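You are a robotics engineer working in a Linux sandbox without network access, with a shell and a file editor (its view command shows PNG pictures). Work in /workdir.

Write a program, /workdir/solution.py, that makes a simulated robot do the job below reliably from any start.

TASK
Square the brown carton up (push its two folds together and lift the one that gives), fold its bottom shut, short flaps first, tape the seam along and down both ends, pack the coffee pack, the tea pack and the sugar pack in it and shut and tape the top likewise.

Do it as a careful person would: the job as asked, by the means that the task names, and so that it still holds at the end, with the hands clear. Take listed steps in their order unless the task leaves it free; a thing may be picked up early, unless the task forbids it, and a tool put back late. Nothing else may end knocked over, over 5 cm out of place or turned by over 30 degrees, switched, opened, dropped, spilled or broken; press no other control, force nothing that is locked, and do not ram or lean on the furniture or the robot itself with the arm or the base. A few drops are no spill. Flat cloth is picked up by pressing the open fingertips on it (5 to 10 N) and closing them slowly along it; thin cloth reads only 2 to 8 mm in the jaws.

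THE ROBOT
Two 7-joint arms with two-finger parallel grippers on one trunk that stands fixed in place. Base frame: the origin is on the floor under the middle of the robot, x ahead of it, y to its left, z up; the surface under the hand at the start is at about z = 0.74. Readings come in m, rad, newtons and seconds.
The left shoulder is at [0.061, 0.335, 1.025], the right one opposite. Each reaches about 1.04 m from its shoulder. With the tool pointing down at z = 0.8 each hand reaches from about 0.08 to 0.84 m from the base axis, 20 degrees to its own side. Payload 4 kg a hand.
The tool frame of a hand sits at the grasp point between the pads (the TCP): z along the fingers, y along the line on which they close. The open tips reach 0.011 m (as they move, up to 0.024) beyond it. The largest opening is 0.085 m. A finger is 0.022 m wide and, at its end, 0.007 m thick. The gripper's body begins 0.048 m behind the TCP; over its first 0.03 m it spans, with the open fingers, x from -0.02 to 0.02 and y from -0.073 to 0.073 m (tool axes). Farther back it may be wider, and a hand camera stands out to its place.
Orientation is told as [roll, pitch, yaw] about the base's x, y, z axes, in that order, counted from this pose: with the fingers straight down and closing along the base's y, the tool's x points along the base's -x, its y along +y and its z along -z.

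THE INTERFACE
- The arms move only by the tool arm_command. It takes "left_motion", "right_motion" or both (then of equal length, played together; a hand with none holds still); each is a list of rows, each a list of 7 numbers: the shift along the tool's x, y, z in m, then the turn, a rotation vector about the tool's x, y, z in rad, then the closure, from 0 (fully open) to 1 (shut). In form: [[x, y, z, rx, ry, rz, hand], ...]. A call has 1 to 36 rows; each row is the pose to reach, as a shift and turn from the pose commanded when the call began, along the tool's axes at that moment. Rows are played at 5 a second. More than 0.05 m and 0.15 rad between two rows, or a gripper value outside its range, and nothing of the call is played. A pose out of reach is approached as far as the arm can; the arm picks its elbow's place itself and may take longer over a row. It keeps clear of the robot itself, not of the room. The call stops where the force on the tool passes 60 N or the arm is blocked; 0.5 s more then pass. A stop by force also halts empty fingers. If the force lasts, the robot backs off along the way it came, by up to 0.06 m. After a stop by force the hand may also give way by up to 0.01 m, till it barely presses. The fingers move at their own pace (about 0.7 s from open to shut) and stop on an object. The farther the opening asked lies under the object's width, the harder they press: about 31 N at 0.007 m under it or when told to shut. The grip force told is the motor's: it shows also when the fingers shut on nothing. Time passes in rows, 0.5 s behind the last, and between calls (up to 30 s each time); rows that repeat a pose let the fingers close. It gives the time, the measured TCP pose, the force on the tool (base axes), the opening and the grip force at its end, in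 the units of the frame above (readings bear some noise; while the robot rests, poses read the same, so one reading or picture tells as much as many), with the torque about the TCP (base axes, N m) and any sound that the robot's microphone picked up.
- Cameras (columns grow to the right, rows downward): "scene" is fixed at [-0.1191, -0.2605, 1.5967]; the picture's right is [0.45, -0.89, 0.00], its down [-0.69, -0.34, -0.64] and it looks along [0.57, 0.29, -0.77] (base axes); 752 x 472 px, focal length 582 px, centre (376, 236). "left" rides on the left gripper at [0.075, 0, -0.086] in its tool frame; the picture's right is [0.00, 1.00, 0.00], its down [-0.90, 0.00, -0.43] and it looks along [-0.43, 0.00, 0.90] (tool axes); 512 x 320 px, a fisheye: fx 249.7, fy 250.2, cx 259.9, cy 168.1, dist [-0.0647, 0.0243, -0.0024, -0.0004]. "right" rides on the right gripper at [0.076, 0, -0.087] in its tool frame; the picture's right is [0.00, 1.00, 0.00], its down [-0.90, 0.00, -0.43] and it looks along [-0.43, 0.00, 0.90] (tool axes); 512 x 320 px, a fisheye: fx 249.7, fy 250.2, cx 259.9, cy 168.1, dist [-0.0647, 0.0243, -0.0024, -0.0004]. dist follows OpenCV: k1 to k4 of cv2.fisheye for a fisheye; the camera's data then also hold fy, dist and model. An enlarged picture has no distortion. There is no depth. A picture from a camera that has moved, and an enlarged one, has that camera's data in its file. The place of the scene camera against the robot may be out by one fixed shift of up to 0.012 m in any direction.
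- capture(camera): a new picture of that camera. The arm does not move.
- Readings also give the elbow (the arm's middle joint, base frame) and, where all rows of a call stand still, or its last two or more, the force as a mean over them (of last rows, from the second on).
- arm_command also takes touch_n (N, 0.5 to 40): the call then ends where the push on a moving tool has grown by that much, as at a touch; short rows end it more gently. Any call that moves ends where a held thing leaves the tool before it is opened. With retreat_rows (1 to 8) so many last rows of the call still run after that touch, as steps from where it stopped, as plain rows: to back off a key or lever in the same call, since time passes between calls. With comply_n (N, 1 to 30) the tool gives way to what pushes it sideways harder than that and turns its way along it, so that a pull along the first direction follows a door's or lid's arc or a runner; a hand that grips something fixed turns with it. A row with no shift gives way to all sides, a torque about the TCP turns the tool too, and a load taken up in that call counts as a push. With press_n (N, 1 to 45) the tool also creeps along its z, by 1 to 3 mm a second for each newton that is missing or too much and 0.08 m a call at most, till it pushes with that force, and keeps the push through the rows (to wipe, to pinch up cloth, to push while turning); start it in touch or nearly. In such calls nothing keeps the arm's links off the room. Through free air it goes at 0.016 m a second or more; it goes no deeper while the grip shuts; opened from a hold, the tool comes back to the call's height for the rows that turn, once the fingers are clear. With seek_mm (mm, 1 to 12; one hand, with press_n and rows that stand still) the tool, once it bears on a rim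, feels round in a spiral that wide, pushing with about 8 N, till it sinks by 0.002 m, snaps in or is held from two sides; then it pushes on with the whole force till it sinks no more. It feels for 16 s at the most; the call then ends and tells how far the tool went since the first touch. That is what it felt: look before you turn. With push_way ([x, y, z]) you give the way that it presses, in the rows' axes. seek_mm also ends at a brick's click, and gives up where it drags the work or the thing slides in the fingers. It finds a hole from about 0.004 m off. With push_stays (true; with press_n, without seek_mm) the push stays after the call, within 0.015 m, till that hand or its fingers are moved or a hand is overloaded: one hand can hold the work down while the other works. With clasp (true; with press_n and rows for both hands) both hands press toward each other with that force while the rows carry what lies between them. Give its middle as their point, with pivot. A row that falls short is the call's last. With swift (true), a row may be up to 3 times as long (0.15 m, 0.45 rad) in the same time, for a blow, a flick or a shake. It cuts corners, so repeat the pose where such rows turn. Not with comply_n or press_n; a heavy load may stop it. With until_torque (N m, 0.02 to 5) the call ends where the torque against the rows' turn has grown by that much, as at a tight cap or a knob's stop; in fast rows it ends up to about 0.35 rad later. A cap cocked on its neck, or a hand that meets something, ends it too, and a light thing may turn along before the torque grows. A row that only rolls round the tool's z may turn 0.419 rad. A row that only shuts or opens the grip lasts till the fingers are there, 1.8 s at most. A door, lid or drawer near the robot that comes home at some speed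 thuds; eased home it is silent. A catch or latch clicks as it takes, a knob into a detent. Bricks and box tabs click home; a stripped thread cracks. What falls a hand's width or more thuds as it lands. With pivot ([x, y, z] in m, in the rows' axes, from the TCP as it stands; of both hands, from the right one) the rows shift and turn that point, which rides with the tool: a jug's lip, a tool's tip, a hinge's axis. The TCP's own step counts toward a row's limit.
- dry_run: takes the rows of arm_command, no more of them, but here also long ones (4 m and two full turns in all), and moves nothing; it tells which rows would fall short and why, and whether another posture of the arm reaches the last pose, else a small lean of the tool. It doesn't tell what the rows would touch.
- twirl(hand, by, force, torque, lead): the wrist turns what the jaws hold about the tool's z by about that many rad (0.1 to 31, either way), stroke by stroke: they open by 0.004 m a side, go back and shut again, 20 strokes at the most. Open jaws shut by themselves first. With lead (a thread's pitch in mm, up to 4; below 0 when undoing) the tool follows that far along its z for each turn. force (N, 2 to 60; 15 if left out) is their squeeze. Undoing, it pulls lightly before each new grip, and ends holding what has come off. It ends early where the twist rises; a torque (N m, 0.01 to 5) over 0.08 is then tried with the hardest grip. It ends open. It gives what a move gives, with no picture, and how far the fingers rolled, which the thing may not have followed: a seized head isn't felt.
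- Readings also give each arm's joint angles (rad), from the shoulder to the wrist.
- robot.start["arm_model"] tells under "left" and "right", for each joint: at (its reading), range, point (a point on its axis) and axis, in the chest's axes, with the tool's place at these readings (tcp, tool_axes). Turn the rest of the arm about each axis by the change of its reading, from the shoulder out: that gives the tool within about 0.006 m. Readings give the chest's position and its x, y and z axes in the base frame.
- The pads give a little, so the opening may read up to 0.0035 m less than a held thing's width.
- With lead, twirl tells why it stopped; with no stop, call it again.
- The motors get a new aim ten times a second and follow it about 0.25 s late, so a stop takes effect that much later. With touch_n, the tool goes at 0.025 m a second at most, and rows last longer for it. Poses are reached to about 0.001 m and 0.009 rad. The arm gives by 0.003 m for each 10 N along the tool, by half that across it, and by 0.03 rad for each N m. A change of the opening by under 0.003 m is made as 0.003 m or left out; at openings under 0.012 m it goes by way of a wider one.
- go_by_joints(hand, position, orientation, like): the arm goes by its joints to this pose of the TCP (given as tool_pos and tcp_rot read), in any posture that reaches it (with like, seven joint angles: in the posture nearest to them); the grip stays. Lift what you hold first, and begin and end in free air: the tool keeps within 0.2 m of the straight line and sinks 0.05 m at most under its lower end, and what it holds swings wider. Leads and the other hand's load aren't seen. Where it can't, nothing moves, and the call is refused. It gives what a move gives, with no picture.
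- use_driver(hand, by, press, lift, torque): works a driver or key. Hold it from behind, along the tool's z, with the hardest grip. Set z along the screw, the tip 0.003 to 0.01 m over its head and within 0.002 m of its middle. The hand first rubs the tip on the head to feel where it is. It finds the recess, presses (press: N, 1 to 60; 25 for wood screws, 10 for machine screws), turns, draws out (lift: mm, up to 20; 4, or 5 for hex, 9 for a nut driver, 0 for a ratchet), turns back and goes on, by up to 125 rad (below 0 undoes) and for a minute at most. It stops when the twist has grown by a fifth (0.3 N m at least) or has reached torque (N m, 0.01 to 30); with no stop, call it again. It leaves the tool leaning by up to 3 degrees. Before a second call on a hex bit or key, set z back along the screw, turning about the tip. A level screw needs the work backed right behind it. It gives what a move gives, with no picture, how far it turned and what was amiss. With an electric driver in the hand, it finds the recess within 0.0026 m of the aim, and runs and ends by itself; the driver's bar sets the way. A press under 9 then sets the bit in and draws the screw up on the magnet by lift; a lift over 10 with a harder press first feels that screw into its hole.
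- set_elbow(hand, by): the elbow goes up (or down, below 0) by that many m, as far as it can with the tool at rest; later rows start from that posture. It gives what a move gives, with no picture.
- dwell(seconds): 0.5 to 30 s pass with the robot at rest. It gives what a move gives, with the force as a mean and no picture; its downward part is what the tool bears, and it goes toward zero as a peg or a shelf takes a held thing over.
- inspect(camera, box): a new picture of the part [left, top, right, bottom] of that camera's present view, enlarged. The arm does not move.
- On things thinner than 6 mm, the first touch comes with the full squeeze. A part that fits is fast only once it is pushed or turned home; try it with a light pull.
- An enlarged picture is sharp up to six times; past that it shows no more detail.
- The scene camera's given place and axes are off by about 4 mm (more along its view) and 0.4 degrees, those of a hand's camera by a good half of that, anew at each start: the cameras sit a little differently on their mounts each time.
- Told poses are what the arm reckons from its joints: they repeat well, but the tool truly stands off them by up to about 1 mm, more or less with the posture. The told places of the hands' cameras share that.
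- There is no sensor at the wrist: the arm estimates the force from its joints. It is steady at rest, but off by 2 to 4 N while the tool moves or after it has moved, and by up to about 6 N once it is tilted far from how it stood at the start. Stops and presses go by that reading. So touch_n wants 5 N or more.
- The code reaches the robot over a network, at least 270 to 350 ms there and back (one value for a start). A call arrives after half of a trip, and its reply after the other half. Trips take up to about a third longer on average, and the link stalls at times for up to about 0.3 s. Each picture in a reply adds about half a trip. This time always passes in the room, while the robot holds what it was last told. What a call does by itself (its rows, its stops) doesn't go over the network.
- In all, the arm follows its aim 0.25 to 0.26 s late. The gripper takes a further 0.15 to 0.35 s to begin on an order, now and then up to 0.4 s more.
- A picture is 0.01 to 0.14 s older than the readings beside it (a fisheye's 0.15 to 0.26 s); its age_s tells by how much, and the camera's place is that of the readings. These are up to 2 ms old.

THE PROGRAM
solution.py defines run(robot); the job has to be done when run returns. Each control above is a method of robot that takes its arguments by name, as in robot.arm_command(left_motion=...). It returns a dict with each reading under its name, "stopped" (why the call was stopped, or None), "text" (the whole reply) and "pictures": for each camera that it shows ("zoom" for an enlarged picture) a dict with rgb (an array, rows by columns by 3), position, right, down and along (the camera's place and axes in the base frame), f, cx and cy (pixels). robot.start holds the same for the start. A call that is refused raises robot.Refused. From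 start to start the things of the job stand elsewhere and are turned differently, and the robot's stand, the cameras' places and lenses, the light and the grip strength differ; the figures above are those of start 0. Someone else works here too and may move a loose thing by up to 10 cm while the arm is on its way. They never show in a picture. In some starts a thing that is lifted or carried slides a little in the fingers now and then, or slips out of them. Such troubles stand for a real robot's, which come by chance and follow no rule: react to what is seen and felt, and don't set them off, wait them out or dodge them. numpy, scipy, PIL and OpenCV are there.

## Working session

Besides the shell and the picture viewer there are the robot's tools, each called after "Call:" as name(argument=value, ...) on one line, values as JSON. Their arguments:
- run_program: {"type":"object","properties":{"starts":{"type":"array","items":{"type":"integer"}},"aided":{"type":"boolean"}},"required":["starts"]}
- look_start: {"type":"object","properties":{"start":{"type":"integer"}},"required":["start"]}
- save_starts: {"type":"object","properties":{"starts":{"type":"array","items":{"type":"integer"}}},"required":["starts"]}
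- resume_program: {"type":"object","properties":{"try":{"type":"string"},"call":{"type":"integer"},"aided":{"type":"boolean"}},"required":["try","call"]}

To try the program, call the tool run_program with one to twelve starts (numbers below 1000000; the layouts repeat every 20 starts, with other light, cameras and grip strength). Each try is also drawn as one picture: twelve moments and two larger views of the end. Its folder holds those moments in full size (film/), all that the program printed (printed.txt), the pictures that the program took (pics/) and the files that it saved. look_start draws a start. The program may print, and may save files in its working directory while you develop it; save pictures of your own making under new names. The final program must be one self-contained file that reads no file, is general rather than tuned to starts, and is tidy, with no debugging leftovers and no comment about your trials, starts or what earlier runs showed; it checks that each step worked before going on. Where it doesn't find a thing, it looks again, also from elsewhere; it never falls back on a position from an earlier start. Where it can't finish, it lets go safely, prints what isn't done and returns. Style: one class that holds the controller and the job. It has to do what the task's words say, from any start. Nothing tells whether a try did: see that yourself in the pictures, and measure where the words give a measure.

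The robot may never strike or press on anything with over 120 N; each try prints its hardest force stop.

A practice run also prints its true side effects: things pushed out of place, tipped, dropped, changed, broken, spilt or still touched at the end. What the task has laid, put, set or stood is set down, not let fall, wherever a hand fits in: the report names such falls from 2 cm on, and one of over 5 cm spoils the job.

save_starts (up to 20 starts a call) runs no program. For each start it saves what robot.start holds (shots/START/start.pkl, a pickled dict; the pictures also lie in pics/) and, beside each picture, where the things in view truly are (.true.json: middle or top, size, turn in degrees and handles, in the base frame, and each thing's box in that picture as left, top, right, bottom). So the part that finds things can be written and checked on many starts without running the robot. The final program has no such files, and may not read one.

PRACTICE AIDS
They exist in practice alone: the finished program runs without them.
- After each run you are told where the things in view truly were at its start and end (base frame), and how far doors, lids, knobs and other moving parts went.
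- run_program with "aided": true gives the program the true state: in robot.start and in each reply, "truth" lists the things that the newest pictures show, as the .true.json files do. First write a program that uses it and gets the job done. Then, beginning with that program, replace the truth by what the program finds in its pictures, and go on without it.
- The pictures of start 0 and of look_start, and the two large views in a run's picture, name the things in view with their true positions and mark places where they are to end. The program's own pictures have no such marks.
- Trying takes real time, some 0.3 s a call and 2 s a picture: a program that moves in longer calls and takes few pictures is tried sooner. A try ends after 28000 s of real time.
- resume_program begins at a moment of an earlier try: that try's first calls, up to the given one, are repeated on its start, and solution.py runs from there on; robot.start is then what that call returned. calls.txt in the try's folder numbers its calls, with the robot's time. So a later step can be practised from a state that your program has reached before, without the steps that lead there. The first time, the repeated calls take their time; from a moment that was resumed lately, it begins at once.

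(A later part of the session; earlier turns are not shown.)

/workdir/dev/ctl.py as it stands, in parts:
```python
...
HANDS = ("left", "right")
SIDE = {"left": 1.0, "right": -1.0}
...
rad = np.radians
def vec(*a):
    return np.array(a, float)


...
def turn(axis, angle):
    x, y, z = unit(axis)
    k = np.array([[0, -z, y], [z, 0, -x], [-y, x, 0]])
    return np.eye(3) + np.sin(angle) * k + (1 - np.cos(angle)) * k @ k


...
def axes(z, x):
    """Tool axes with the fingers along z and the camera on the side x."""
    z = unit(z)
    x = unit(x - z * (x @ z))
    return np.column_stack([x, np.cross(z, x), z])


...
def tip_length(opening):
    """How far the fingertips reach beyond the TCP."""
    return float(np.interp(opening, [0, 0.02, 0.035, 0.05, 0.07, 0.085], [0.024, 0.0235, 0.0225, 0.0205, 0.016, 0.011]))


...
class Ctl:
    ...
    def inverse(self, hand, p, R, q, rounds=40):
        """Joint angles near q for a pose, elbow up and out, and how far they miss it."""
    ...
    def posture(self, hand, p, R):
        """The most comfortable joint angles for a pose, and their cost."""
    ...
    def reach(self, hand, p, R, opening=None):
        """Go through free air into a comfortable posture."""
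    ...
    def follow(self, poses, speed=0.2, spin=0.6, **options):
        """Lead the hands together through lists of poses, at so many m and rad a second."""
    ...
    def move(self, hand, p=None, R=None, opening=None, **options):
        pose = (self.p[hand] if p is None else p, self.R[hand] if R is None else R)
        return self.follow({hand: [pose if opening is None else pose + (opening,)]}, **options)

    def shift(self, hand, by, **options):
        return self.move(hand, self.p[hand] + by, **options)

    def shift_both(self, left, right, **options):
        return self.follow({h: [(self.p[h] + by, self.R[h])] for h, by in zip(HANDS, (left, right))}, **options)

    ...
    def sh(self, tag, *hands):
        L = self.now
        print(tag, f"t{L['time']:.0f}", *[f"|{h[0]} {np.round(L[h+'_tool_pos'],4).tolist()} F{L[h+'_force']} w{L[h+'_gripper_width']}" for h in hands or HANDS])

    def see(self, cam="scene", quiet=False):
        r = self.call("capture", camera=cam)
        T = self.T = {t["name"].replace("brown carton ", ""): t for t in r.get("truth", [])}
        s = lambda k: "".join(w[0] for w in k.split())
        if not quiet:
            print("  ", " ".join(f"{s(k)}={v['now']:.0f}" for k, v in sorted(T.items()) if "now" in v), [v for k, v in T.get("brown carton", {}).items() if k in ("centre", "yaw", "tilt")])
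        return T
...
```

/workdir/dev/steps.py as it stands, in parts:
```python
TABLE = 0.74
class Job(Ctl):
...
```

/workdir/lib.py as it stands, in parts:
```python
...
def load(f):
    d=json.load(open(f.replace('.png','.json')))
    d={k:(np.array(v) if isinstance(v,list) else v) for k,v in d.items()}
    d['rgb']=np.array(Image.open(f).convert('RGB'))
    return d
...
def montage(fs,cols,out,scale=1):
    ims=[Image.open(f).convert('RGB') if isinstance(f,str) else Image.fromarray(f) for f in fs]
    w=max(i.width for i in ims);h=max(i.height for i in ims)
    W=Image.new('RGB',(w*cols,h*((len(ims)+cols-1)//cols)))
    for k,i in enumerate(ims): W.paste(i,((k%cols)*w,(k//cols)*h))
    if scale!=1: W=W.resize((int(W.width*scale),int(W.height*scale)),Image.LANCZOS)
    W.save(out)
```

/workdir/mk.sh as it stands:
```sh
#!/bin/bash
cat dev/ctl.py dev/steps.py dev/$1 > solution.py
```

```bash
cd /workdir && for r in 006 007 011 012 013; do echo == $r; cut -c1-200 runs/${r}_*/printed.txt | head -42; done
```

```text
== 006
[0.372, 0.723, -0.834, 1.731, 0.634, 0.976, 2.897] [-0.764, 1.482, -2.29, 1.738, 1.225, 2.047, 3.061]
STOP stopped in row 9 (left hand): the force on the tool changed by as much as was asked; the commanded pose now lies on the row's line, as far along as the tool got
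touch l [0.3453, -0.0251, 0.7611] F [-2.4, -0.5, 3.3] T [-0.11, -0.11, 0.15] w 0.0511 0.1
touch r [0.4464, -0.361, 0.8406] F [0.7, 0.6, 0.2] T [-0.05, -0.06, -0.03] w 0.0511 0.1
push r [0.4482, -0.3581, 0.8401] F [0.6, 1.9, -0.3] T [-0.23, -0.02, -0.05] w 0.0511 0.1
push r [0.4501, -0.3545, 0.8401] F [0.3, 1.5, -0.9] T [-0.15, -0.05, -0.09] w 0.0511 0.2
push r [0.4524, -0.3512, 0.8395] F [0.0, 1.6, -1.1] T [-0.24, -0.06, 0.04] w 0.0511 0.1
push r [0.4537, -0.3473, 0.8395] F [1.5, 0.4, -1.6] T [-0.04, 0.1, 0.05] w 0.0511 0.1
push r [0.4557, -0.3436, 0.8378] F [0.7, 1.5, -1.5] T [-0.05, -0.05, -0.02] w 0.0511 0.1
   bbf=0 btf=0 bw=178 fbf=0 ftf=0 lbf=0 ltf=0 lw=2 [[0.387, -0.133, 0.742], -69.0, 0]
5 r [0.4577, -0.3426, 0.8497] F [0.2, 0.5, -0.9] T [-0.1, -0.05, -0.06] w 0.0511 0.0
10 r [0.4602, -0.3394, 0.8611] F [0.3, 0.4, -1.2] T [0.0, 0.02, -0.05] w 0.0511 0.1
   bbf=0 btf=0 bw=178 fbf=0 ftf=0 lbf=0 ltf=0 lw=2 [[0.387, -0.133, 0.742], -69.0, 0]
20 r [0.4659, -0.3327, 0.8831] F [-1.8, 0.4, -1.7] T [0.1, -0.31, -0.16] w 0.0511 0.1
30 r [0.4736, -0.3217, 0.9024] F [0.7, 0.4, -0.5] T [0.03, -0.03, -0.05] w 0.0511 0.1
45 r [0.4872, -0.3009, 0.9262] F [-0.4, 1.4, -2.0] T [-0.02, -0.12, -0.03] w 0.0511 0.0
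   bbf=0 btf=0 bw=178 fbf=0 ftf=0 lbf=0 ltf=0 lw=2 [[0.387, -0.133, 0.742], -69.0, 0]
60 r [0.5034, -0.2739, 0.9434] F [-1.1, 0.5, 0.1] T [0.02, -0.37, -0.04] w 0.0511 0.1
75 r [0.5206, -0.2448, 0.9519] F [0.3, 0.7, -0.7] T [0.04, -0.11, 0.0] w 0.0511 0.2
90 r [0.5374, -0.2134, 0.9512] F [-0.6, 0.2, -1.1] T [0.08, -0.2, -0.08] w 0.0511 0.0
   bbf=0 btf=0 bw=178 fbf=0 ftf=0 lbf=0 ltf=0 lw=2 [[0.387, -0.133, 0.742], -69.0, 0]
   bbf=0 btf=0 bw=178 fbf=0 ftf=0 lbf=0 ltf=0 lw=2 [[0.387, -0.133, 0.742], -69.0, 0]
   bbf=0 btf=0 bw=178 fbf=0 ftf=0 lbf=0 ltf=0 lw=2 [[0.387, -0.133, 0.742], -69.0, 0]
== 007
reach left [ 1.36  0.58  0.71  1.73 -0.44  1.   -2.42] 0.0001 [1.365, 0.585, 0.724, 1.728, -0.45, 1.007, -2.412] 
reach right [-0.38  0.57 -0.09  1.6  -0.24  1.21 -0.8 ] 0.0 [-0.38, 0.569, -0.096, 1.593, -0.232, 1.21, -0.801] 
STOP stopped in row 10 (left hand): the force on the tool changed by as much as was asked; the commanded pose now lies on the row's line, as far along as the tool got
touch l [0.3456, -0.0242, 0.7608] F [-1.6, -0.4, 2.3] T [-0.02, -0.07, -0.01] w 0.0511 0.9
STOP stopped in row 8 (right hand): the force on the tool changed by as much as was asked; the commanded pose now lies on the row's line, as far along as the tool got
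touch r [0.4829, -0.3839, 0.7634] F [0.0, -0.1, 0.1] T [0.12, -0.05, 0.0] w 0.0511 0.1
push r [0.4814, -0.38, 0.7643] F [0.1, 0.9, 0.5] T [0.02, -0.09, 0.04] w 0.0511 0.0
push r [0.4802, -0.3765, 0.7639] F [1.3, 0.4, -0.9] T [0.01, 0.1, 0.17] w 0.0511 0.1
push r [0.4785, -0.3731, 0.7636] F [0.2, 0.9, 0.4] T [-0.01, -0.05, 0.18] w 0.0511 0.0
push r [0.4768, -0.369, 0.7638] F [-0.4, 0.9, 0.4] T [-0.12, -0.12, 0.01] w 0.0511 0.1
push r [0.476, -0.3663, 0.7636] F [1.1, -0.7, -1.1] T [-0.07, -0.08, 0.04] w 0.0511 0.2
   bbf=0 btf=0 bw=178 fbf=0 ftf=0 lbf=0 ltf=0 lw=2 [[0.386, -0.127, 0.742], -69.0, 0]
5 r [0.4759, -0.3656, 0.7752] F [0.9, -1.9, -1.6] T [-0.15, -0.2, -0.14] w 0.0511 0.3
10 r [0.4751, -0.3647, 0.7877] F [0.7, -1.5, -1.7] T [-0.21, -0.26, -0.09] w 0.0511 0.1
   bbf=0 btf=0 bw=178 fbf=0 ftf=0 lbf=0 ltf=0 lw=2 [[0.386, -0.126, 0.749], -69.0, 4]
20 r [0.4743, -0.3601, 0.8105] F [2.6, -6.8, -1.0] T [0.23, -0.06, -0.06] w 0.0511 0.3
30 r [0.4722, -0.3542, 0.8336] F [5.5, -9.2, 1.8] T [-0.37, 0.06, 0.17] w 0.0511 0.5
45 r [0.4618, -0.3289, 0.8601] F [1.3, -1.8, 1.3] T [-0.14, -0.19, -0.11] w 0.0515 0.0
   bbf=0 btf=0 bw=136 fbf=0 ftf=-0 lbf=0 ltf=0 lw=44 [[0.386, -0.127, 0.743], -69.0, 1]
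60 r [0.4515, -0.3028, 0.8816] F [0.9, -1.2, 0.3] T [-0.07, -0.15, 0.07] w 0.0515 0.3
75 r [0.4429, -0.2788, 0.8954] F [4.1, -11.7, -0.3] T [-0.24, -0.29, 0.13] w 0.0515 0.2
90 r [0.4345, -0.2541, 0.9003] F [9.3, -27.6, -0.3] T [-0.25, -0.29, 0.11] w 0.0518 1.8
   bbf=0 btf=0 bw=85 fbf=0 ftf=0 lbf=0 ltf=0 lw=95 [[0.4, -0.156, 0.742], -70.0, 0]
   bbf=0 btf=0 bw=139 fbf=0 ftf=0 lbf=0 ltf=0 lw=41 [[0.388, -0.13, 0.742], -69.0, 0]
   bbf=0 btf=0 bw=139 fbf=0 ftf=0 lbf=0 ltf=0 lw=41 [[0.388, -0.13, 0.742], -69.0, 0]
== 011
in t72 |l [0.4505, 0.1234, 0.7625] F[0.6, 0.4, -0.6] w0.05 |r [0.4501, -0.2233, 0.7745] F[2.5, -1.2, 1.6] w0.0405
   stop touch
pushed t76 |l [0.4509, 0.1267, 0.7623] F[0.2, 1.1, 0.6] w0.05 |r [0.4511, -0.2161, 0.7741] F[1.8, -2.5, -0.8] w0.0405
6 t77 |l [0.4509, 0.1278, 0.7623] F[0.6, 3.8, 1.5] w0.05 |r [0.4493, -0.2146, 0.7821] F[0.7, -4.0, -2.4] w0.0408
10 t78 |l [0.4508, 0.1288, 0.7624] F[0.7, 4.8, 1.4] w0.05 |r [0.4489, -0.2134, 0.7896] F[2.0, -4.6, -1.1] w0.0408
20 t80 |l [0.4508, 0.1308, 0.7622] F[0.6, 8.4, 1.3] w0.05 |r [0.4495, -0.2088, 0.8122] F[1.3, -9.3, 1.4] w0.0415
   bbf=0 btf=0 bw=178 fbf=0 ftf=0 lbf=0 ltf=0 lw=2 [[0.451, 0.021, 0.753], -90.0, 6]
30 t82 |l [0.4511, 0.1329, 0.7623] F[0.7, 12.7, 1.2] w0.05 |r [0.4499, -0.2033, 0.8333] F[0.5, -13.5, 1.6] w0.0422
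60 t85 |l [0.4516, 0.1451, 0.762] F[1.1, 30.6, 3.8] w0.05 |r [0.4544, -0.1725, 0.8863] F[1.0, -37.3, 10.3] w0.0459
90 t88 |l [0.4507, 0.1382, 0.7649] F[-0.4, 3.9, -4.7] w0.05 |r [0.4493, -0.0883, 0.8961] F[0.6, -3.3, 2.8] w0.0428
   bbf=-0 btf=-0 bw=92 fbf=0 ftf=0 lbf=0 ltf=0 lw=88 rbf=-0 rtf=-0 rw=88 [[0.451, 0.018, 0.747], -90.0, 3]
   stop touch
clamp t90 |l [0.4507, 0.1386, 0.7646] F[-0.6, 3.7, -4.3] w0.05 |r [0.4497, -0.088, 0.8965] F[0.6, -3.4, 3.4] w0.0415
clamp t92 |l [0.4506, 0.1386, 0.7646] F[-0.8, 3.1, -3.2] w0.05 |r [0.4493, -0.0857, 0.8966] F[2.1, -3.4, 4.6] w0.0415
   bbf=-0 btf=-0 bw=121 fbf=0 ftf=0 lbf=0 ltf=0 lw=59 rbf=-0 rtf=-0 rw=59 [[0.45, 0.068, 0.748], -90.0, 3]
over t101 |l [0.45, 0.2768, 0.9459] F[-0.3, 0.7, -1.2] w0.05 |r [0.4489, 0.023, 0.8428] F[1.6, -1.0, 0.5] w0.0408
   bbf=-0 btf=-0 bw=145 fbf=0 ftf=0 lbf=1 ltf=0 lw=35 rbf=-0 [[0.452, 0.225, 0.742], -90.0, 0]
back t107 |l [0.45, 0.2768, 0.9458] F[-0.3, 0.9, -1.6] w0.05 |r [0.4496, -0.0755, 0.894] F[0.7, 1.3, 1.0] w0.0408
   bbf=-0 btf=-0 bw=145 fbf=0 ftf=0 lbf=1 ltf=0 lw=35 rbf=-0 rtf=-0 rw=35 [[0.452, 0.225, 0.742], -90.0, 0]
   bbf=-0 btf=-0 bw=145 fbf=0 ftf=0 lbf=1 ltf=0 lw=35 rbf=-0 rtf=-0 rw=35 [[0.452, 0.225, 0.742], -90.0, 0]
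   bbf=-0 btf=-0 bw=145 fbf=0 ftf=0 lbf=1 ltf=0 lw=35 rbf=-0 rtf=-0 rw=35 [[0.452, 0.225, 0.742], -90.0, 0]
== 012
reach left [ 0.53  0.44  0.08  1.74 -0.04  0.96 -0.43] 0.01 
15 12 pre t87 |l [0.4505, 0.1278, 0.7655] F[-0.2, 10.7, -1.2] w0.0 |r [0.4494, -0.231, 0.767] F[-0.9, -11.6, 0.3] w0.0
[np.float64(12.2), np.float64(13.4), np.float64(15.6), np.float64(17.6), np.float64(19.3), np.float64(21.6), np.float64(23.1), np.float64(25.2), np.float64(27.1), np.float64(30.1), np.float64(33.1), n
   bbf=0 btf=0 bw=178 fbf=0 ftf=0 lbf=0 ltf=0 lw=2 rbf=-0 rtf=-0 rw=2 [[0.452, 0.038, 0.747], -90.0, 3]
   bbf=0 btf=0 bw=178 fbf=0 ftf=0 lbf=0 ltf=0 lw=2 rbf=-0 rtf=-0 rw=2 [[0.45, 0.011, 0.742], -89.0, 0]
15 -15 pre t115 |l [0.4505, 0.125, 0.7655] F[-0.5, 1.0, -1.2] w0.0 |r [0.45, -0.234, 0.7745] F[0.9, -2.4, 0.9] w0.0
[np.float64(1.0), np.float64(1.0), np.float64(1.0), np.float64(0.9), np.float64(1.0), np.float64(1.1), np.float64(1.1), np.float64(1.0), np.float64(1.0), np.float64(1.0), np.float64(0.9), np.float64(0
   bbf=0 btf=0 bw=178 fbf=0 ftf=0 lbf=0 ltf=0 lw=2 rbf=-0 rtf=-0 rw=2 [[0.452, 0.014, 0.742], -90.0, 0]
   bbf=0 bw=178 fbf=0 ftf=0 lbf=0 ltf=0 lw=2 rbf=-0 rtf=-0 rw=2 [[0.452, 0.014, 0.742], -90.0, 0]
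0 12 pre t143 |l [0.4499, 0.1275, 0.7655] F[0.0, 9.6, 3.2] w0.0 |r [0.4493, -0.2264, 0.7664] F[0.5, -13.4, 1.6] w0.0
[np.float64(11.1), np.float64(12.6), np.float64(14.9), np.float64(17.1), np.float64(18.8), np.float64(20.2), np.float64(23.0), np.float64(25.6), np.float64(27.4), np.float64(28.0), np.float64(31.6), n
   bbf=0 btf=0 bw=178 fbf=0 ftf=0 lbf=0 ltf=0 lw=2 rbf=-0 rtf=-0 rw=2 [[0.452, 0.043, 0.746], -91.0, 3]
   bbf=0 btf=0 bw=178 fbf=0 ftf=0 lbf=0 ltf=0 lw=2 rbf=-0 rtf=-0 rw=2 [[0.452, 0.017, 0.742], -90.0, 0]
15 12 pre t170 |l [0.4504, 0.1358, 0.765] F[-0.9, 9.0, -0.4] w0.0 |r [0.4493, -0.2233, 0.7659] F[0.8, -10.8, 0.7] w0.0
[np.float64(10.7), np.float64(12.7), np.float64(14.7), np.float64(17.1), np.float64(19.1), np.float64(20.7), np.float64(22.2), np.float64(24.2), np.float64(26.0), np.float64(27.4), np.float64(28.7), n
   bbf=0 btf=0 bw=178 fbf=0 ftf=0 lbf=0 ltf=0 lw=2 rbf=-0 rtf=-0 rw=2 [[0.454, 0.045, 0.756], -91.0, 8]
   bbf=0 btf=0 bw=178 fbf=0 ftf=0 lbf=0 ltf=0 lw=2 rbf=-0 rtf=-0 rw=2 [[0.452, 0.02, 0.742], -90.0, 0]
== 013
reach right [-0.03  0.39  0.03  1.93 -0.41  0.89 -1.25] 0.04 
0 0.002 20 0.0085 pre t89 |l [0.4506, 0.1222, 0.7632] F[1.2, 4.9, -0.1] w0.0503 |r [0.4499, -0.2453, 0.7643] F[0.2, -5.2, 0.3] w0.0503
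[6.8, 8.5, 10.4, 12.6, 13.7, 15.9, 18.1, 20.7, 22.6, 24.8, 27.2, 30.0]
   bbf=0 btf=0 bw=170 fbf=0 ftf=0 lbf=0 ltf=0 lw=10 rbf=-0 rtf=-0 rw=10 [[0.453, 0.028, 0.742], -89.0, 0]
   stop stopped in row 4 (right hand): the held thing left the tool; the commanded pose is now the measured one
   bbf=0 bw=178 fbf=0 ftf=0 lbf=0 ltf=0 lw=2 rbf=-0 rtf=-0 rw=2 [[0.452, 0.025, 0.742], -89.0, 0]
7 0.0035 20 0.0085 pre t114 |l [0.4514, 0.1558, 0.764] F[1.1, 0.5, 0.0] w0.05 |r [0.4501, -0.2261, 0.764] F[1.6, -0.2, 0.2] w0.0496
[0.5, 0.5, 0.6, 0.5, 0.4]
   bbf=0 btf=0 bw=178 fbf=0 ftf=0 lbf=0 ltf=0 lw=2 rbf=-0 rtf=-0 rw=2 [[0.454, 0.031, 0.742], -90.0, 0]
   bbf=0 bw=178 fbf=0 ftf=0 lbf=0 ltf=0 lw=2 rbf=0 rtf=-0 rw=2 [[0.454, 0.031, 0.742], -90.0, 0]
7 0.0035 15 0.0068 pre t131 |l [0.4512, 0.1612, 0.764] F[0.9, 1.1, 0.0] w0.05 |r [0.45, -0.2188, 0.7637] F[2.1, -0.9, 1.9] w0.0496
[1.1, 1.1, 1.0, 0.9, 1.1]
   bbf=0 btf=0 bw=178 fbf=0 ftf=0 lbf=0 ltf=0 lw=2 rbf=0 rtf=-0 rw=2 [[0.455, 0.037, 0.742], -90.0, 0]
   bbf=0 bw=178 fbf=0 ftf=0 lbf=0 ltf=0 lw=2 rbf=0 rtf=0 rw=2 [[0.455, 0.037, 0.742], -90.0, 0]
0 0.002 20 0.0085 pre t149 |l [0.4508, 0.165, 0.764] F[0.8, 1.0, -0.2] w0.05 |r [0.4498, -0.2142, 0.7638] F[2.3, -0.5, -0.1] w0.0496
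[0.9, 1.0, 1.0, 1.0, 1.0]
   bbf=0 btf=0 bw=178 fbf=0 ftf=0 lbf=0 ltf=0 lw=2 rbf=0 rtf=0 rw=2 [[0.455, 0.043, 0.742], -90.0, 0]
   bbf=0 bw=178 fbf=0 ftf=0 lbf=0 ltf=0 lw=2 rbf=0 rtf=0 rw=2 [[0.455, 0.043, 0.742], -90.0, 0]
```

```bash
cd /workdir
cat > dev/r.py <<'EOF'
def run(robot):
    j=Job(robot); u=Y
    T=j.see(quiet=True); cc=T['brown carton']['centre']; print(cc, T['brown carton']['yaw'])
    A=vec(0.45,cc[1]+0.1,TABLE); B=A-0.2*u+0.0035*Z
    def finger(h,edge,t):
        o=SIDE[h]*u; R=axes(-Z*np.cos(t)-o*np.sin(t),o)
        return edge+0.011*R[:,0]-tip_length(.05)*R[:,2],R,0.05
    def stop(th,s=0,up=0):
        t=rad(np.interp(th,[40,105],[7,32]))
        h=0.0006+0.022*np.sin(t)
        off=0.0035*np.sin(rad(min(th,90)))+max(0,(h-0.0035)*np.tan(rad(th-90)) if th>90 else 0)
        return finger('left',A+(off-s)*u+(h+up)*Z,t)
    def push(th,s=0,down=0):
        a=rad(th); along=-np.cos(a)*u+np.sin(a)*Z
        t=rad(np.interp(th,[50,90],[20,0]))
        return finger('right',B+0.14*along+0.0005*Z+s*u-down*Z,t)
    j.shift_both(0.04*Z,0.04*Z)
    j.shift('right',0.1*Z); j.reach('right',*push(2,-0.015,-0.15)[:2],0.05)
    j.follow({'left':[stop(0,-0.01,0.04),stop(0,-0.01,0.004)],'right':[push(2,-0.015,-0.04),push(2,-0.015,-0.004)]},speed=0.08)
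    j.follow({'left':[stop(0,-0.004)],'right':[push(2,-0.004)]},speed=0.02); j.sh('at')
    def go(L,**o):
        j.follow({'left':[stop(t,s) for t,s,d in L],'right':[push(t,s,d) for t,s,d in L]},**o); j.sh(L[-1][0]); j.see()
    go([(2,0.005,0)],speed=0.02)
    go([(6,0.007,0),(6,0.011,0)],speed=0.02)
    go([(6,0.016,0)],speed=0.02)
    go([(12,0.016,0.001),(20,0.010,0.001)],speed=0.03)
    go([(30,0.007,0.002),(40,0.006,0.002)],speed=0.03)
    go([(50,0.005,0.002),(60,0.005,0.003),(70,0.004,0.003),(80,0.004,0.004),(90,0.003,0.004)],speed=0.04)
    go([(100,0.002,0.005),(105,0.002,0.005)],speed=0.04)
    j.move('left',*stop(105,-0.01,0.002),speed=0.01); j.sh('left off'); j.see()
    j.move('left',*stop(105,-0.12,0.05)); j.see()
    ths=[110,115,120,125,130,135,140,145]
    j.follow({'right':[push(t,0,0.004) for t in ths]},speed=0.04); j.sh(145); j.see()
    j.follow({'right':[push(t,0,0.003) for t in range(140,89,-5)]},speed=0.04); j.sh(90); j.see()
    j.shift('right',vec(0,-0.03,0.03),speed=0.05); j.see()
EOF
./mk.sh r.py
```

```text
(no output)
```

Call:
resume_program(try="010_start5", call=25, aided=true)

```text
start 5: the program ran to its end; ended at 120 s after 31 calls; force stops 0; side effects: none; picture: runs/015_start5/film.png
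truly, at the start (base frame, m): brown carton middle [0.446, -0.056, 0.742], turned -76.0 degrees; coffee pack middle [0.324, 0.219, 0.76], turned 125.0 degrees; brown carton inside top [0.403, -0.067, 0.813], turned -76.0 degrees; tea pack middle [0.453, 0.131, 0.759], turned -40.0 degrees; sugar pack middle [0.668, 0.156, 0.756], turned 117.0 degrees; brown carton back wall middle [0.48, -0.191, 0.751], turned to 178.0 degrees (shut 90.0, open 0.0); brown carton back top flap middle [0.564, -0.17, 0.751], turned to 0.0 degrees (shut 90.0, open 0.0); brown carton back bottom flap middle [0.396, -0.212, 0.751], turned to 0.0 degrees (shut 90.0, open 0.0); brown carton front top flap middle [0.53, -0.035, 0.742], turned to 0.0 degrees (shut 90.0, open 0.0); carton leaflet middle [0.766, -0.149, 0.873], turned -92.0 degrees; brown carton left wall middle [0.438, -0.026, 0.748], turned to 2.0 degrees (shut 90.0, open 0.0); red tape gun middle [0.457, -0.407, 0.769], turned 0.0 degrees; brown carton left top flap middle [0.518, -0.006, 0.748], turned to 0.0 degrees (shut 90.0, open 0.0); brown carton front bottom flap middle [0.362, -0.077, 0.742], turned to 0.0 degrees (shut 90.0, open 0.0); brown carton left bottom flap middle [0.359, -0.047, 0.748], turned to 0.0 degrees (shut 90.0, open 0.0); serving board middle [0.48, 0.465, 0.748], turned -90.0 degrees
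truly, at the end (base frame, m): brown carton middle [0.454, 0.019, 0.742], turned -90.0 degrees; coffee pack middle [0.324, 0.219, 0.76], turned 125.0 degrees; tea pack middle [0.76, 0.201, 0.759], turned 0.0 degrees; sugar pack middle [0.668, 0.156, 0.756], turned 117.0 degrees; brown carton back wall middle [0.454, 0.014, 0.885], turned to 91.9 degrees (shut 90.0, open 0.0); brown carton right wall middle [0.454, -0.085, 0.814], turned to 88.1 degrees (shut 90.0, open 0.0); brown carton back bottom flap middle [0.367, 0.014, 0.885], turned to 0.0 degrees (shut 90.0, open 0.0); brown carton back top flap middle [0.54, 0.015, 0.885], turned to 0.0 degrees (shut 90.0, open 0.0); brown carton right bottom flap middle [0.372, -0.085, 0.813], turned to -0.0 degrees (shut 90.0, open 0.0); brown carton right top flap middle [0.536, -0.085, 0.813], turned to -0.0 degrees (shut 90.0, open 0.0); brown carton left wall middle [0.453, 0.119, 0.814], turned to 88.1 degrees (shut 90.0, open 0.0); brown carton left bottom flap middle [0.371, 0.118, 0.814], turned to 0.0 degrees (shut 90.0, open 0.0); brown carton left top flap middle [0.536, 0.119, 0.814], turned to 0.0 degrees (shut 90.0, open 0.0); brown carton front bottom flap middle [0.367, 0.019, 0.742], turned to 0.1 degrees (shut 90.0, open 0.0); brown carton front top flap middle [0.54, 0.019, 0.742], turned to 0.1 degrees (shut 90.0, open 0.0); serving board middle [0.48, 0.465, 0.748], turned -90.0 degrees
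truly, parts that move: brown carton back wall turns from 90 (shut) to 0 (open) degrees: 178 at the start, 44.9 to 178 on the way, 91.9 at the end; brown carton back top flap turns from 90 (shut) to 0 (open) degrees: 0 at the start, 0 to 0 on the way, 0 at the end; brown carton back bottom flap turns from 90 (shut) to 0 (open) degrees: 0 at the start, 0 to 0 on the way, 0 at the end; brown carton front top flap turns from 90 (shut) to 0 (open) degrees: 0 at the start, 0 to 0.1 on the way, 0.1 at the end; brown carton left wall turns from 90 (shut) to 0 (open) degrees: 2 at the start, 2 to 135.1 on the way, 88.1 at the end; brown carton left top flap turns from 90 (shut) to 0 (open) degrees: 0 at the start, 0 to 0 on the way, 0 at the end; brown carton front bottom flap turns from 90 (shut) to 0 (open) degrees: 0 at the start, 0 to 0.1 on the way, 0.1 at the end; brown carton left bottom flap turns from 90 (shut) to 0 (open) degrees: 0 at the start, 0 to 0 on the way, 0 at the end
9.3, 0.2] w0.0503 |r [0.4498, -0.2486, 0.7647] F[-1.0, -8.1, 1.5] w0.0503
   bbf=0 btf=0 bw=178 fbf=0 ftf=0 lbf=0 ltf=0 lw=2 rbf=-0 rtf=-0 rw=2 [[0.451, 0.008, 0.742], -90.0, 0]
6 t89 |l [0.4515, 0.1206, 0.7627] F[-0.2, 17.6, 1.9] w0.0503 |r [0.4512, -0.2477, 0.7738] F[1.9, -18.0, 0.2] w0.0503
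   bbf=0 btf=0 bw=174 fbf=0 ftf=0 lbf=0 ltf=0 lw=6 rbf=-0 rtf=-0 rw=6 [[0.452, 0.008, 0.742], -90.0, 0]
6 t91 |l [0.4516, 0.1205, 0.7628] F[0.3, 25.3, 3.0] w0.0503 |r [0.4518, -0.2474, 0.7747] F[0.0, -25.2, 1.3] w0.0507
   bbf=0 btf=0 bw=174 fbf=0 ftf=0 lbf=0 ltf=0 lw=6 rbf=-0 rtf=-0 rw=6 [[0.452, 0.009, 0.742], -89.0, 0]
20 t94 |l [0.4518, 0.1215, 0.7626] F[-0.1, 16.5, 1.3] w0.0503 |r [0.4513, -0.24, 0.8074] F[1.3, -17.8, 3.3] w0.0507
   bbf=0 btf=0 bw=160 fbf=0 ftf=0 lbf=0 ltf=0 lw=20 rbf=-0 rtf=-0 rw=20 [[0.452, 0.009, 0.742], -89.0, 0]
40 t96 |l [0.4516, 0.1226, 0.762] F[1.1, 10.8, 0.1] w0.0503 |r [0.4508, -0.2155, 0.8491] F[-0.1, -11.3, 2.8] w0.0507
   bbf=0 btf=0 bw=140 fbf=0 ftf=0 lbf=0 ltf=0 lw=40 rbf=-0 rtf=-0 rw=40 [[0.452, 0.009, 0.742], -90.0, 0]
90 t102 |l [0.4502, 0.1274, 0.7639] F[0.0, 2.9, -3.4] w0.05 |r [0.4502, -0.1006, 0.9041] F[0.0, -2.8, 6.9] w0.0507
   bbf=0 btf=0 bw=86 fbf=0 ftf=0 lbf=0 ltf=0 lw=94 rbf=-0 rtf=-0 rw=94 [[0.451, 0.007, 0.746], -89.0, 3]
105 t104 |l [0.4516, 0.1354, 0.7639] F[-0.9, 10.3, -2.5] w0.05 |r [0.4503, -0.0678, 0.899] F[0.2, -7.7, 8.8] w0.0513
   bbf=0 btf=0 bw=68 fbf=0 ftf=0 lbf=0 ltf=0 lw=112 rbf=-0 rtf=-0 rw=112 [[0.453, 0.0, 0.748], -90.0, 4]
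left off t107 |l [0.4502, 0.1442, 0.7658] F[-0.7, 1.9, -2.7] w0.05 |r [0.45, -0.0651, 0.8958] F[1.2, -3.1, 2.7] w0.05
   bbf=0 btf=0 bw=67 fbf=0 ftf=0 lbf=0 ltf=0 lw=113 rbf=-0 rtf=-0 rw=113 [[0.452, -0.007, 0.743], -90.0, 1]
   bbf=0 btf=0 bw=68 fbf=0 ftf=0 lbf=0 ltf=0 lw=112 rbf=-0 rtf=-0 rw=112 [[0.452, -0.007, 0.742], -90.0, 0]
145 t114 |l [0.4498, 0.2535, 0.814] F[-0.6, 0.8, -2.3] w0.05 |r [0.4543, 0.0093, 0.8644] F[-2.6, -15.4, 39.7] w0.053
   bbf=0 btf=0 bw=45 fbf=0 ftf=0 lbf=0 ltf=0 lw=135 rbf=-0 rtf=-0 rw=135 [[0.457, 0.021, 0.742], -90.0, 0]
   stop stopped in row 9 (right hand): the held thing left the tool; the commanded pose is now the measured one
90 t117 |l [0.4503, 0.2537, 0.8136] F[-0.7, 0.8, -2.3] w0.05 |r [0.4499, -0.026, 0.8799] F[1.3, 0.2, 2.8] w0.05
   bbf=0 btf=0 bw=54 fbf=0 ftf=0 lbf=0 ltf=0 lw=126 rbf=-0 rtf=-0 rw=126 [[0.454, 0.005, 0.742], -90.0, 0]
   bbf=0 btf=0 bw=92 fbf=0 ftf=0 lbf=0 ltf=0 lw=88 rbf=-0 rtf=-0 rw=88 [[0.454, 0.019, 0.742], -90.0, 0]
```

```bash
cd /workdir
cp dev/r.py dev/sq_ok.py
cat > off.py <<'EOF'
import sys,pickle
import numpy as np
exec(open('/workdir/dev/ctl.py').read())
class R0: pass
def ctl(n=5):
    r=R0(); r.start=pickle.load(open(f'/workdir/shots/{n}/start.pkl','rb')); return Ctl(r)
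def track(j,hand,poses,q=None,show=True):
    if q is None: q,_=j.posture(hand,*poses[0][:2])
    low,high=np.array(j.model[hand]['range']).T; out=[];worst=9;wm=0
    for p in poses:
        q,m=j.inverse(hand,p[0],p[1],q,20); out.append(q); worst=min(worst,np.minimum(q-low,high-q).min()); wm=max(wm,m)
    if show: print(hand,'margin %.2f miss %.4f'%(worst,wm),np.round(out[0],1),np.round(out[len(out)//2],1),np.round(out[-1],1))
    return out
EOF
cat > tmp/t1.py <<'EOF'
from off import *
j=ctl()
for c in (vec(0.38,0.05,0),vec(0.58,-0.15,0),vec(0.38,-0.15,0)):
  print(c)
  for cam,ang,half in ((1,90,0.104),(1,180,0.074),(1,-180,0.074),(-1,180,0.074),(-1,-180,0.074)):
    for h in HANDS:
        o=SIDE[h]*Y
        def P(z,t,a):
            R=turn(Y,rad(a))@axes(-o,cam*Z); R=turn(np.cross(Z,o),-rad(t))@R
            return c+o*half+z*Z-0.02*R[:,2],R
        poses=[P(0.83,30,0),P(0.9,15,0)]+[P(0.92,0,a) for a in np.linspace(0,ang,10)]+([P(0.9,15,ang),P(0.83,30,ang)] if ang!=90 else [P(.86,0,ang)])
        print(cam,ang,end=' '); track(j,h,poses)
EOF
PYTHONPATH=. python3 tmp/t1.py; tail -5 runs/015_start5/calls.txt
```

```text
52 114.5 s capture
53 117.1 s arm_command
54 117.4 s capture
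55 119.4 s arm_command
56 119.7 s captureTraceback (most recent call last):
  File "/workdir/tmp/t1.py", line 1, in <module>
    from off import *
  File "/workdir/off.py", line 3, in <module>
    exec(open('/workdir/dev/ctl.py').read())
    ~~~~^^^^^^^^^^^^^^^^^^^^^^^^^^^^^^^^^^^^
  File "<string>", line 2, in <module>
ModuleNotFoundError: No module named 'cv2'
```

```bash
cd /workdir && echo $PYTHONPATH; cat > t <<'EOF'
#!/bin/bash
cd /workdir; PYTHONPATH=$PYTHONPATH:/workdir python3 "$@"
EOF
chmod +x t; ./t tmp/t1.py
```

```text
[0.38 0.05 0.  ]
1 90 left margin 0.33 miss 0.0000 [-1.   1.2 -1.   2.2 -0.3  0.4  2.2] [-0.9  1.2 -0.6  2.1 -0.9  1.1  2.2] [-0.7  1.3 -0.3  2.  -1.   1.2  1.5]
1 90 right margin 0.27 miss 0.0000 [-0.7  1.3 -1.1  2.3 -0.3  0.1  2. ] [-0.7  1.3 -0.7  2.2 -1.2  0.9  2.4] [-0.5  1.3 -0.4  2.1 -1.3  1.2  1.7]
1 180 left margin 0.29 miss 0.0000 [-0.9  1.2 -1.   2.2 -0.3  0.3  2.1] [-0.7  1.1 -0.4  2.2 -1.1  1.2  1.3] [-0.5  0.9 -0.4  2.2 -1.2  0.8 -0.2]
1 180 right margin 0.26 miss 0.0000 [-0.7  1.3 -1.1  2.3 -0.2  0.   1.9] [-0.4  1.1 -0.4  2.2 -1.4  1.2  1.5] [-0.2  0.9 -0.4  2.3 -1.6  0.8 -0. ]
1 -180 left margin 0.00 miss 0.1913 [-0.9  1.2 -1.   2.2 -0.3  0.3  2.1] [-1.2  2.1 -1.6  2.1  0.7  0.7  2.9] [-0.9  2.2 -2.   2.2  1.4  1.3  3.1]
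1 -180 right margin 0.00 miss 0.1644 [-0.7  1.3 -1.1  2.3 -0.2  0.   1.9] [-0.9  2.  -1.5  2.2  1.   0.4  2.7] [-0.6  1.2 -1.1  2.3  1.9 -0.1  2.9]
-1 180 left margin 0.00 miss 0.0222 [-0.5  0.9 -0.3  2.2 -1.2  0.8 -0.2] [-0.6  1.1 -0.3  2.2 -1.1  1.3 -1.8] [ 0.1  0.9  0.4  2.3 -1.4  1.4 -3.1]
-1 180 right margin 0.00 miss 0.0333 [-0.2  0.9 -0.4  2.3 -1.6  0.8 -0. ] [-0.4  1.1 -0.4  2.2 -1.4  1.2 -1.6] [-0.2  0.9 -0.4  2.3 -1.6  0.8 -3.1]
-1 -180 left margin 0.29 miss 0.0000 [-0.5  0.9 -0.3  2.2 -1.2  0.8 -0.2] [-0.7  1.1 -0.4  2.2 -1.1  1.2  1.6] [-0.9  1.2 -1.   2.2 -0.4  0.3  2.2]
-1 -180 right margin 0.22 miss 0.0000 [-0.2  0.9 -0.4  2.3 -1.6  0.8 -0. ] [-0.4  1.1 -0.4  2.2 -1.4  1.2  1.8] [-0.7  1.3 -1.1  2.3 -0.3  0.   2. ]
[ 0.58 -0.15  0.  ]
1 90 left margin 0.69 miss 0.0000 [-0.4  1.3 -1.   1.5 -0.2  0.5  1.7] [-0.2  1.2 -0.5  1.5 -1.4  1.2  2. ] [-0.1  1.3 -0.4  1.5 -1.4  1.2  1.2]
1 90 right margin 0.51 miss 0.0000 [-0.7  1.1 -0.6  1.4 -0.5  1.1  2.2] [-0.7  1.3 -0.5  1.3 -0.8  1.5  1.7] [-0.7  1.4 -0.5  1.2 -0.8  1.5  0.9]
1 180 left margin 0.67 miss 0.0000 [-0.3  1.3 -1.1  1.5 -0.1  0.4  1.6] [-0.1  1.2 -0.4  1.5 -1.5  1.2  0.9] [ 0.1  1.  -0.3  1.5 -1.2  0.8 -0.8]
1 180 right margin 0.54 miss 0.0000 [-0.7  1.1 -0.6  1.5 -0.5  1.1  2.2] [-0.7  1.3 -0.5  1.3 -0.9  1.5  0.7] [-0.5  1.1 -0.3  1.5 -0.7  1.2 -0.8]
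1 -180 left margin 0.00 miss 0.2561 [-0.3  1.3 -1.1  1.5 -0.1  0.4  1.6] [-0.4  2.  -1.9  1.5  0.8  0.7  2.9] [-0.3  2.  -2.   1.5  1.5  1.1  3.1]
1 -180 right margin 0.00 miss 0.3004 [-0.7  1.1 -0.6  1.5 -0.5  1.1  2.2] [-0.9  2.1 -2.   1.3  0.7  1.3  3. ] [-0.6  2.1 -2.5  1.5  1.4  1.7  3.1]
-1 180 left margin 0.00 miss 0.2348 [ 0.1  1.  -0.3  1.5 -1.2  0.8 -0.8] [-0.1  1.2 -0.4  1.5 -1.5  1.2 -2.2] [ 0.3  1.   0.2  1.5 -1.5  1.1 -3.1]
-1 180 right margin 0.00 miss 0.1783 [-0.5  1.1 -0.3  1.5 -0.8  1.2 -0.8] [-0.6  1.2 -0.4  1.4 -1.   1.6 -2.4] [ 0.1  1.1  0.7  1.5 -1.4  1.8 -3.1]
-1 -180 left margin 0.39 miss 0.0000 [ 0.1  1.  -0.3  1.5 -1.2  0.8 -0.8] [-0.1  1.2 -0.4  1.5 -1.5  1.2  1.3] [-0.1  1.1 -0.5  1.5 -1.1  0.7  2.3]
-1 -180 right margin 0.55 miss 0.0000 [-0.5  1.1 -0.3  1.5 -0.8  1.2 -0.8] [-0.7  1.3 -0.5  1.3 -0.9  1.5  1. ] [-0.7  1.1 -0.6  1.5 -0.5  1.1  2.2]
[ 0.38 -0.15  0.  ]
1 90 left margin 0.08 miss 0.0000 [-0.4  1.2 -1.   2.2 -2.4  0.2 -2.4] [-0.7  1.9 -1.4  2.2 -2.5 -0.  -2.5] [-0.7  2.  -1.3  2.1 -2.9 -0.1 -2.9]
1 90 right margin 0.47 miss 0.0000 [-1.1  1.1 -0.8  2.1 -0.3  0.8  2.2] [-1.   1.2 -0.5  1.9 -0.7  1.3  2. ] [-0.9  1.3 -0.3  1.9 -0.7  1.4  1.3]
1 180 left margin 0.00 miss 0.5493 [-0.3  1.2 -1.   2.2 -2.4  0.2 -2.5] [-0.6  1.9 -1.4  2.2 -3.1  0.  -3.1] [ 0.4  2.2 -3.1  2.5 -3.1  2.  -3. ]
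1 180 right margin 0.41 miss 0.0000 [-1.1  1.1 -0.9  2.1 -0.3  0.7  2.2] [-0.9  1.1 -0.4  2.  -0.8  1.4  1.1] [-0.7  0.9 -0.3  2.1 -0.8  0.9 -0.3]
1 -180 left margin 0.30 miss 0.0000 [-0.3  1.2 -1.   2.2 -2.4  0.2 -2.5] [-0.1  1.1 -0.4  2.2 -1.7  1.2 -1.2] [ 0.1  0.9 -0.4  2.2 -1.9  0.8  0. ]
1 -180 right margin 0.00 miss 0.1822 [-1.1  1.1 -0.9  2.1 -0.3  0.7  2.2] [-1.4  2.1 -1.7  2.   0.6  1.1  3. ] [-1.   2.2 -2.4  2.1  1.3  1.7  3.1]
-1 180 left margin 0.15 miss 0.0000 [ 0.1  0.9 -0.3  2.2 -1.9  0.8 -0. ] [-0.1  1.1 -0.4  2.2 -1.7  1.2 -1.5] [-0.3  1.2 -1.   2.2 -2.4  0.2 -2.5]
-1 180 right margin 0.00 miss 0.0077 [-0.7  0.9 -0.3  2.1 -0.9  1.  -0.3] [-0.8  1.1 -0.3  2.  -0.9  1.4 -2. ] [-0.   0.9  0.7  2.1 -1.2  1.6 -3.1]
-1 -180 left margin 0.00 miss 0.0541 [ 0.1  0.9 -0.3  2.2 -1.9  0.8 -0. ] [-0.1  1.1 -0.4  2.2 -1.7  1.2  1.9] [ 0.6  0.9  0.4  2.2 -1.9  1.3  2.9]
-1 -180 right margin 0.41 miss 0.0000 [-0.7  0.9 -0.3  2.1 -0.9  1.  -0.3] [-0.9  1.1 -0.4  2.  -0.8  1.3  1.4] [-1.1  1.1 -0.9  2.1 -0.3  0.7  2.3]
```

```bash
cd /workdir && ls runs/015_start5 runs/015_start5/film; ./t -c "
from lib import *
montage(['shots/12/pics/000_scene.png','shots/3/pics/000_scene.png'],2,'tmp/a.png')"
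```

```text
runs/015_start5:
calls.txt
film
film.png
pics
printed.txt
solution.py

runs/015_start5/film:
00_70s.png
01_71s.png
02_86s.png
03_87s.png
04_91s.png
05_94s.png
06_102s.png
07_105s.png
08_109s.png
09_114s.png
10_120s.png
11_120s.png
```

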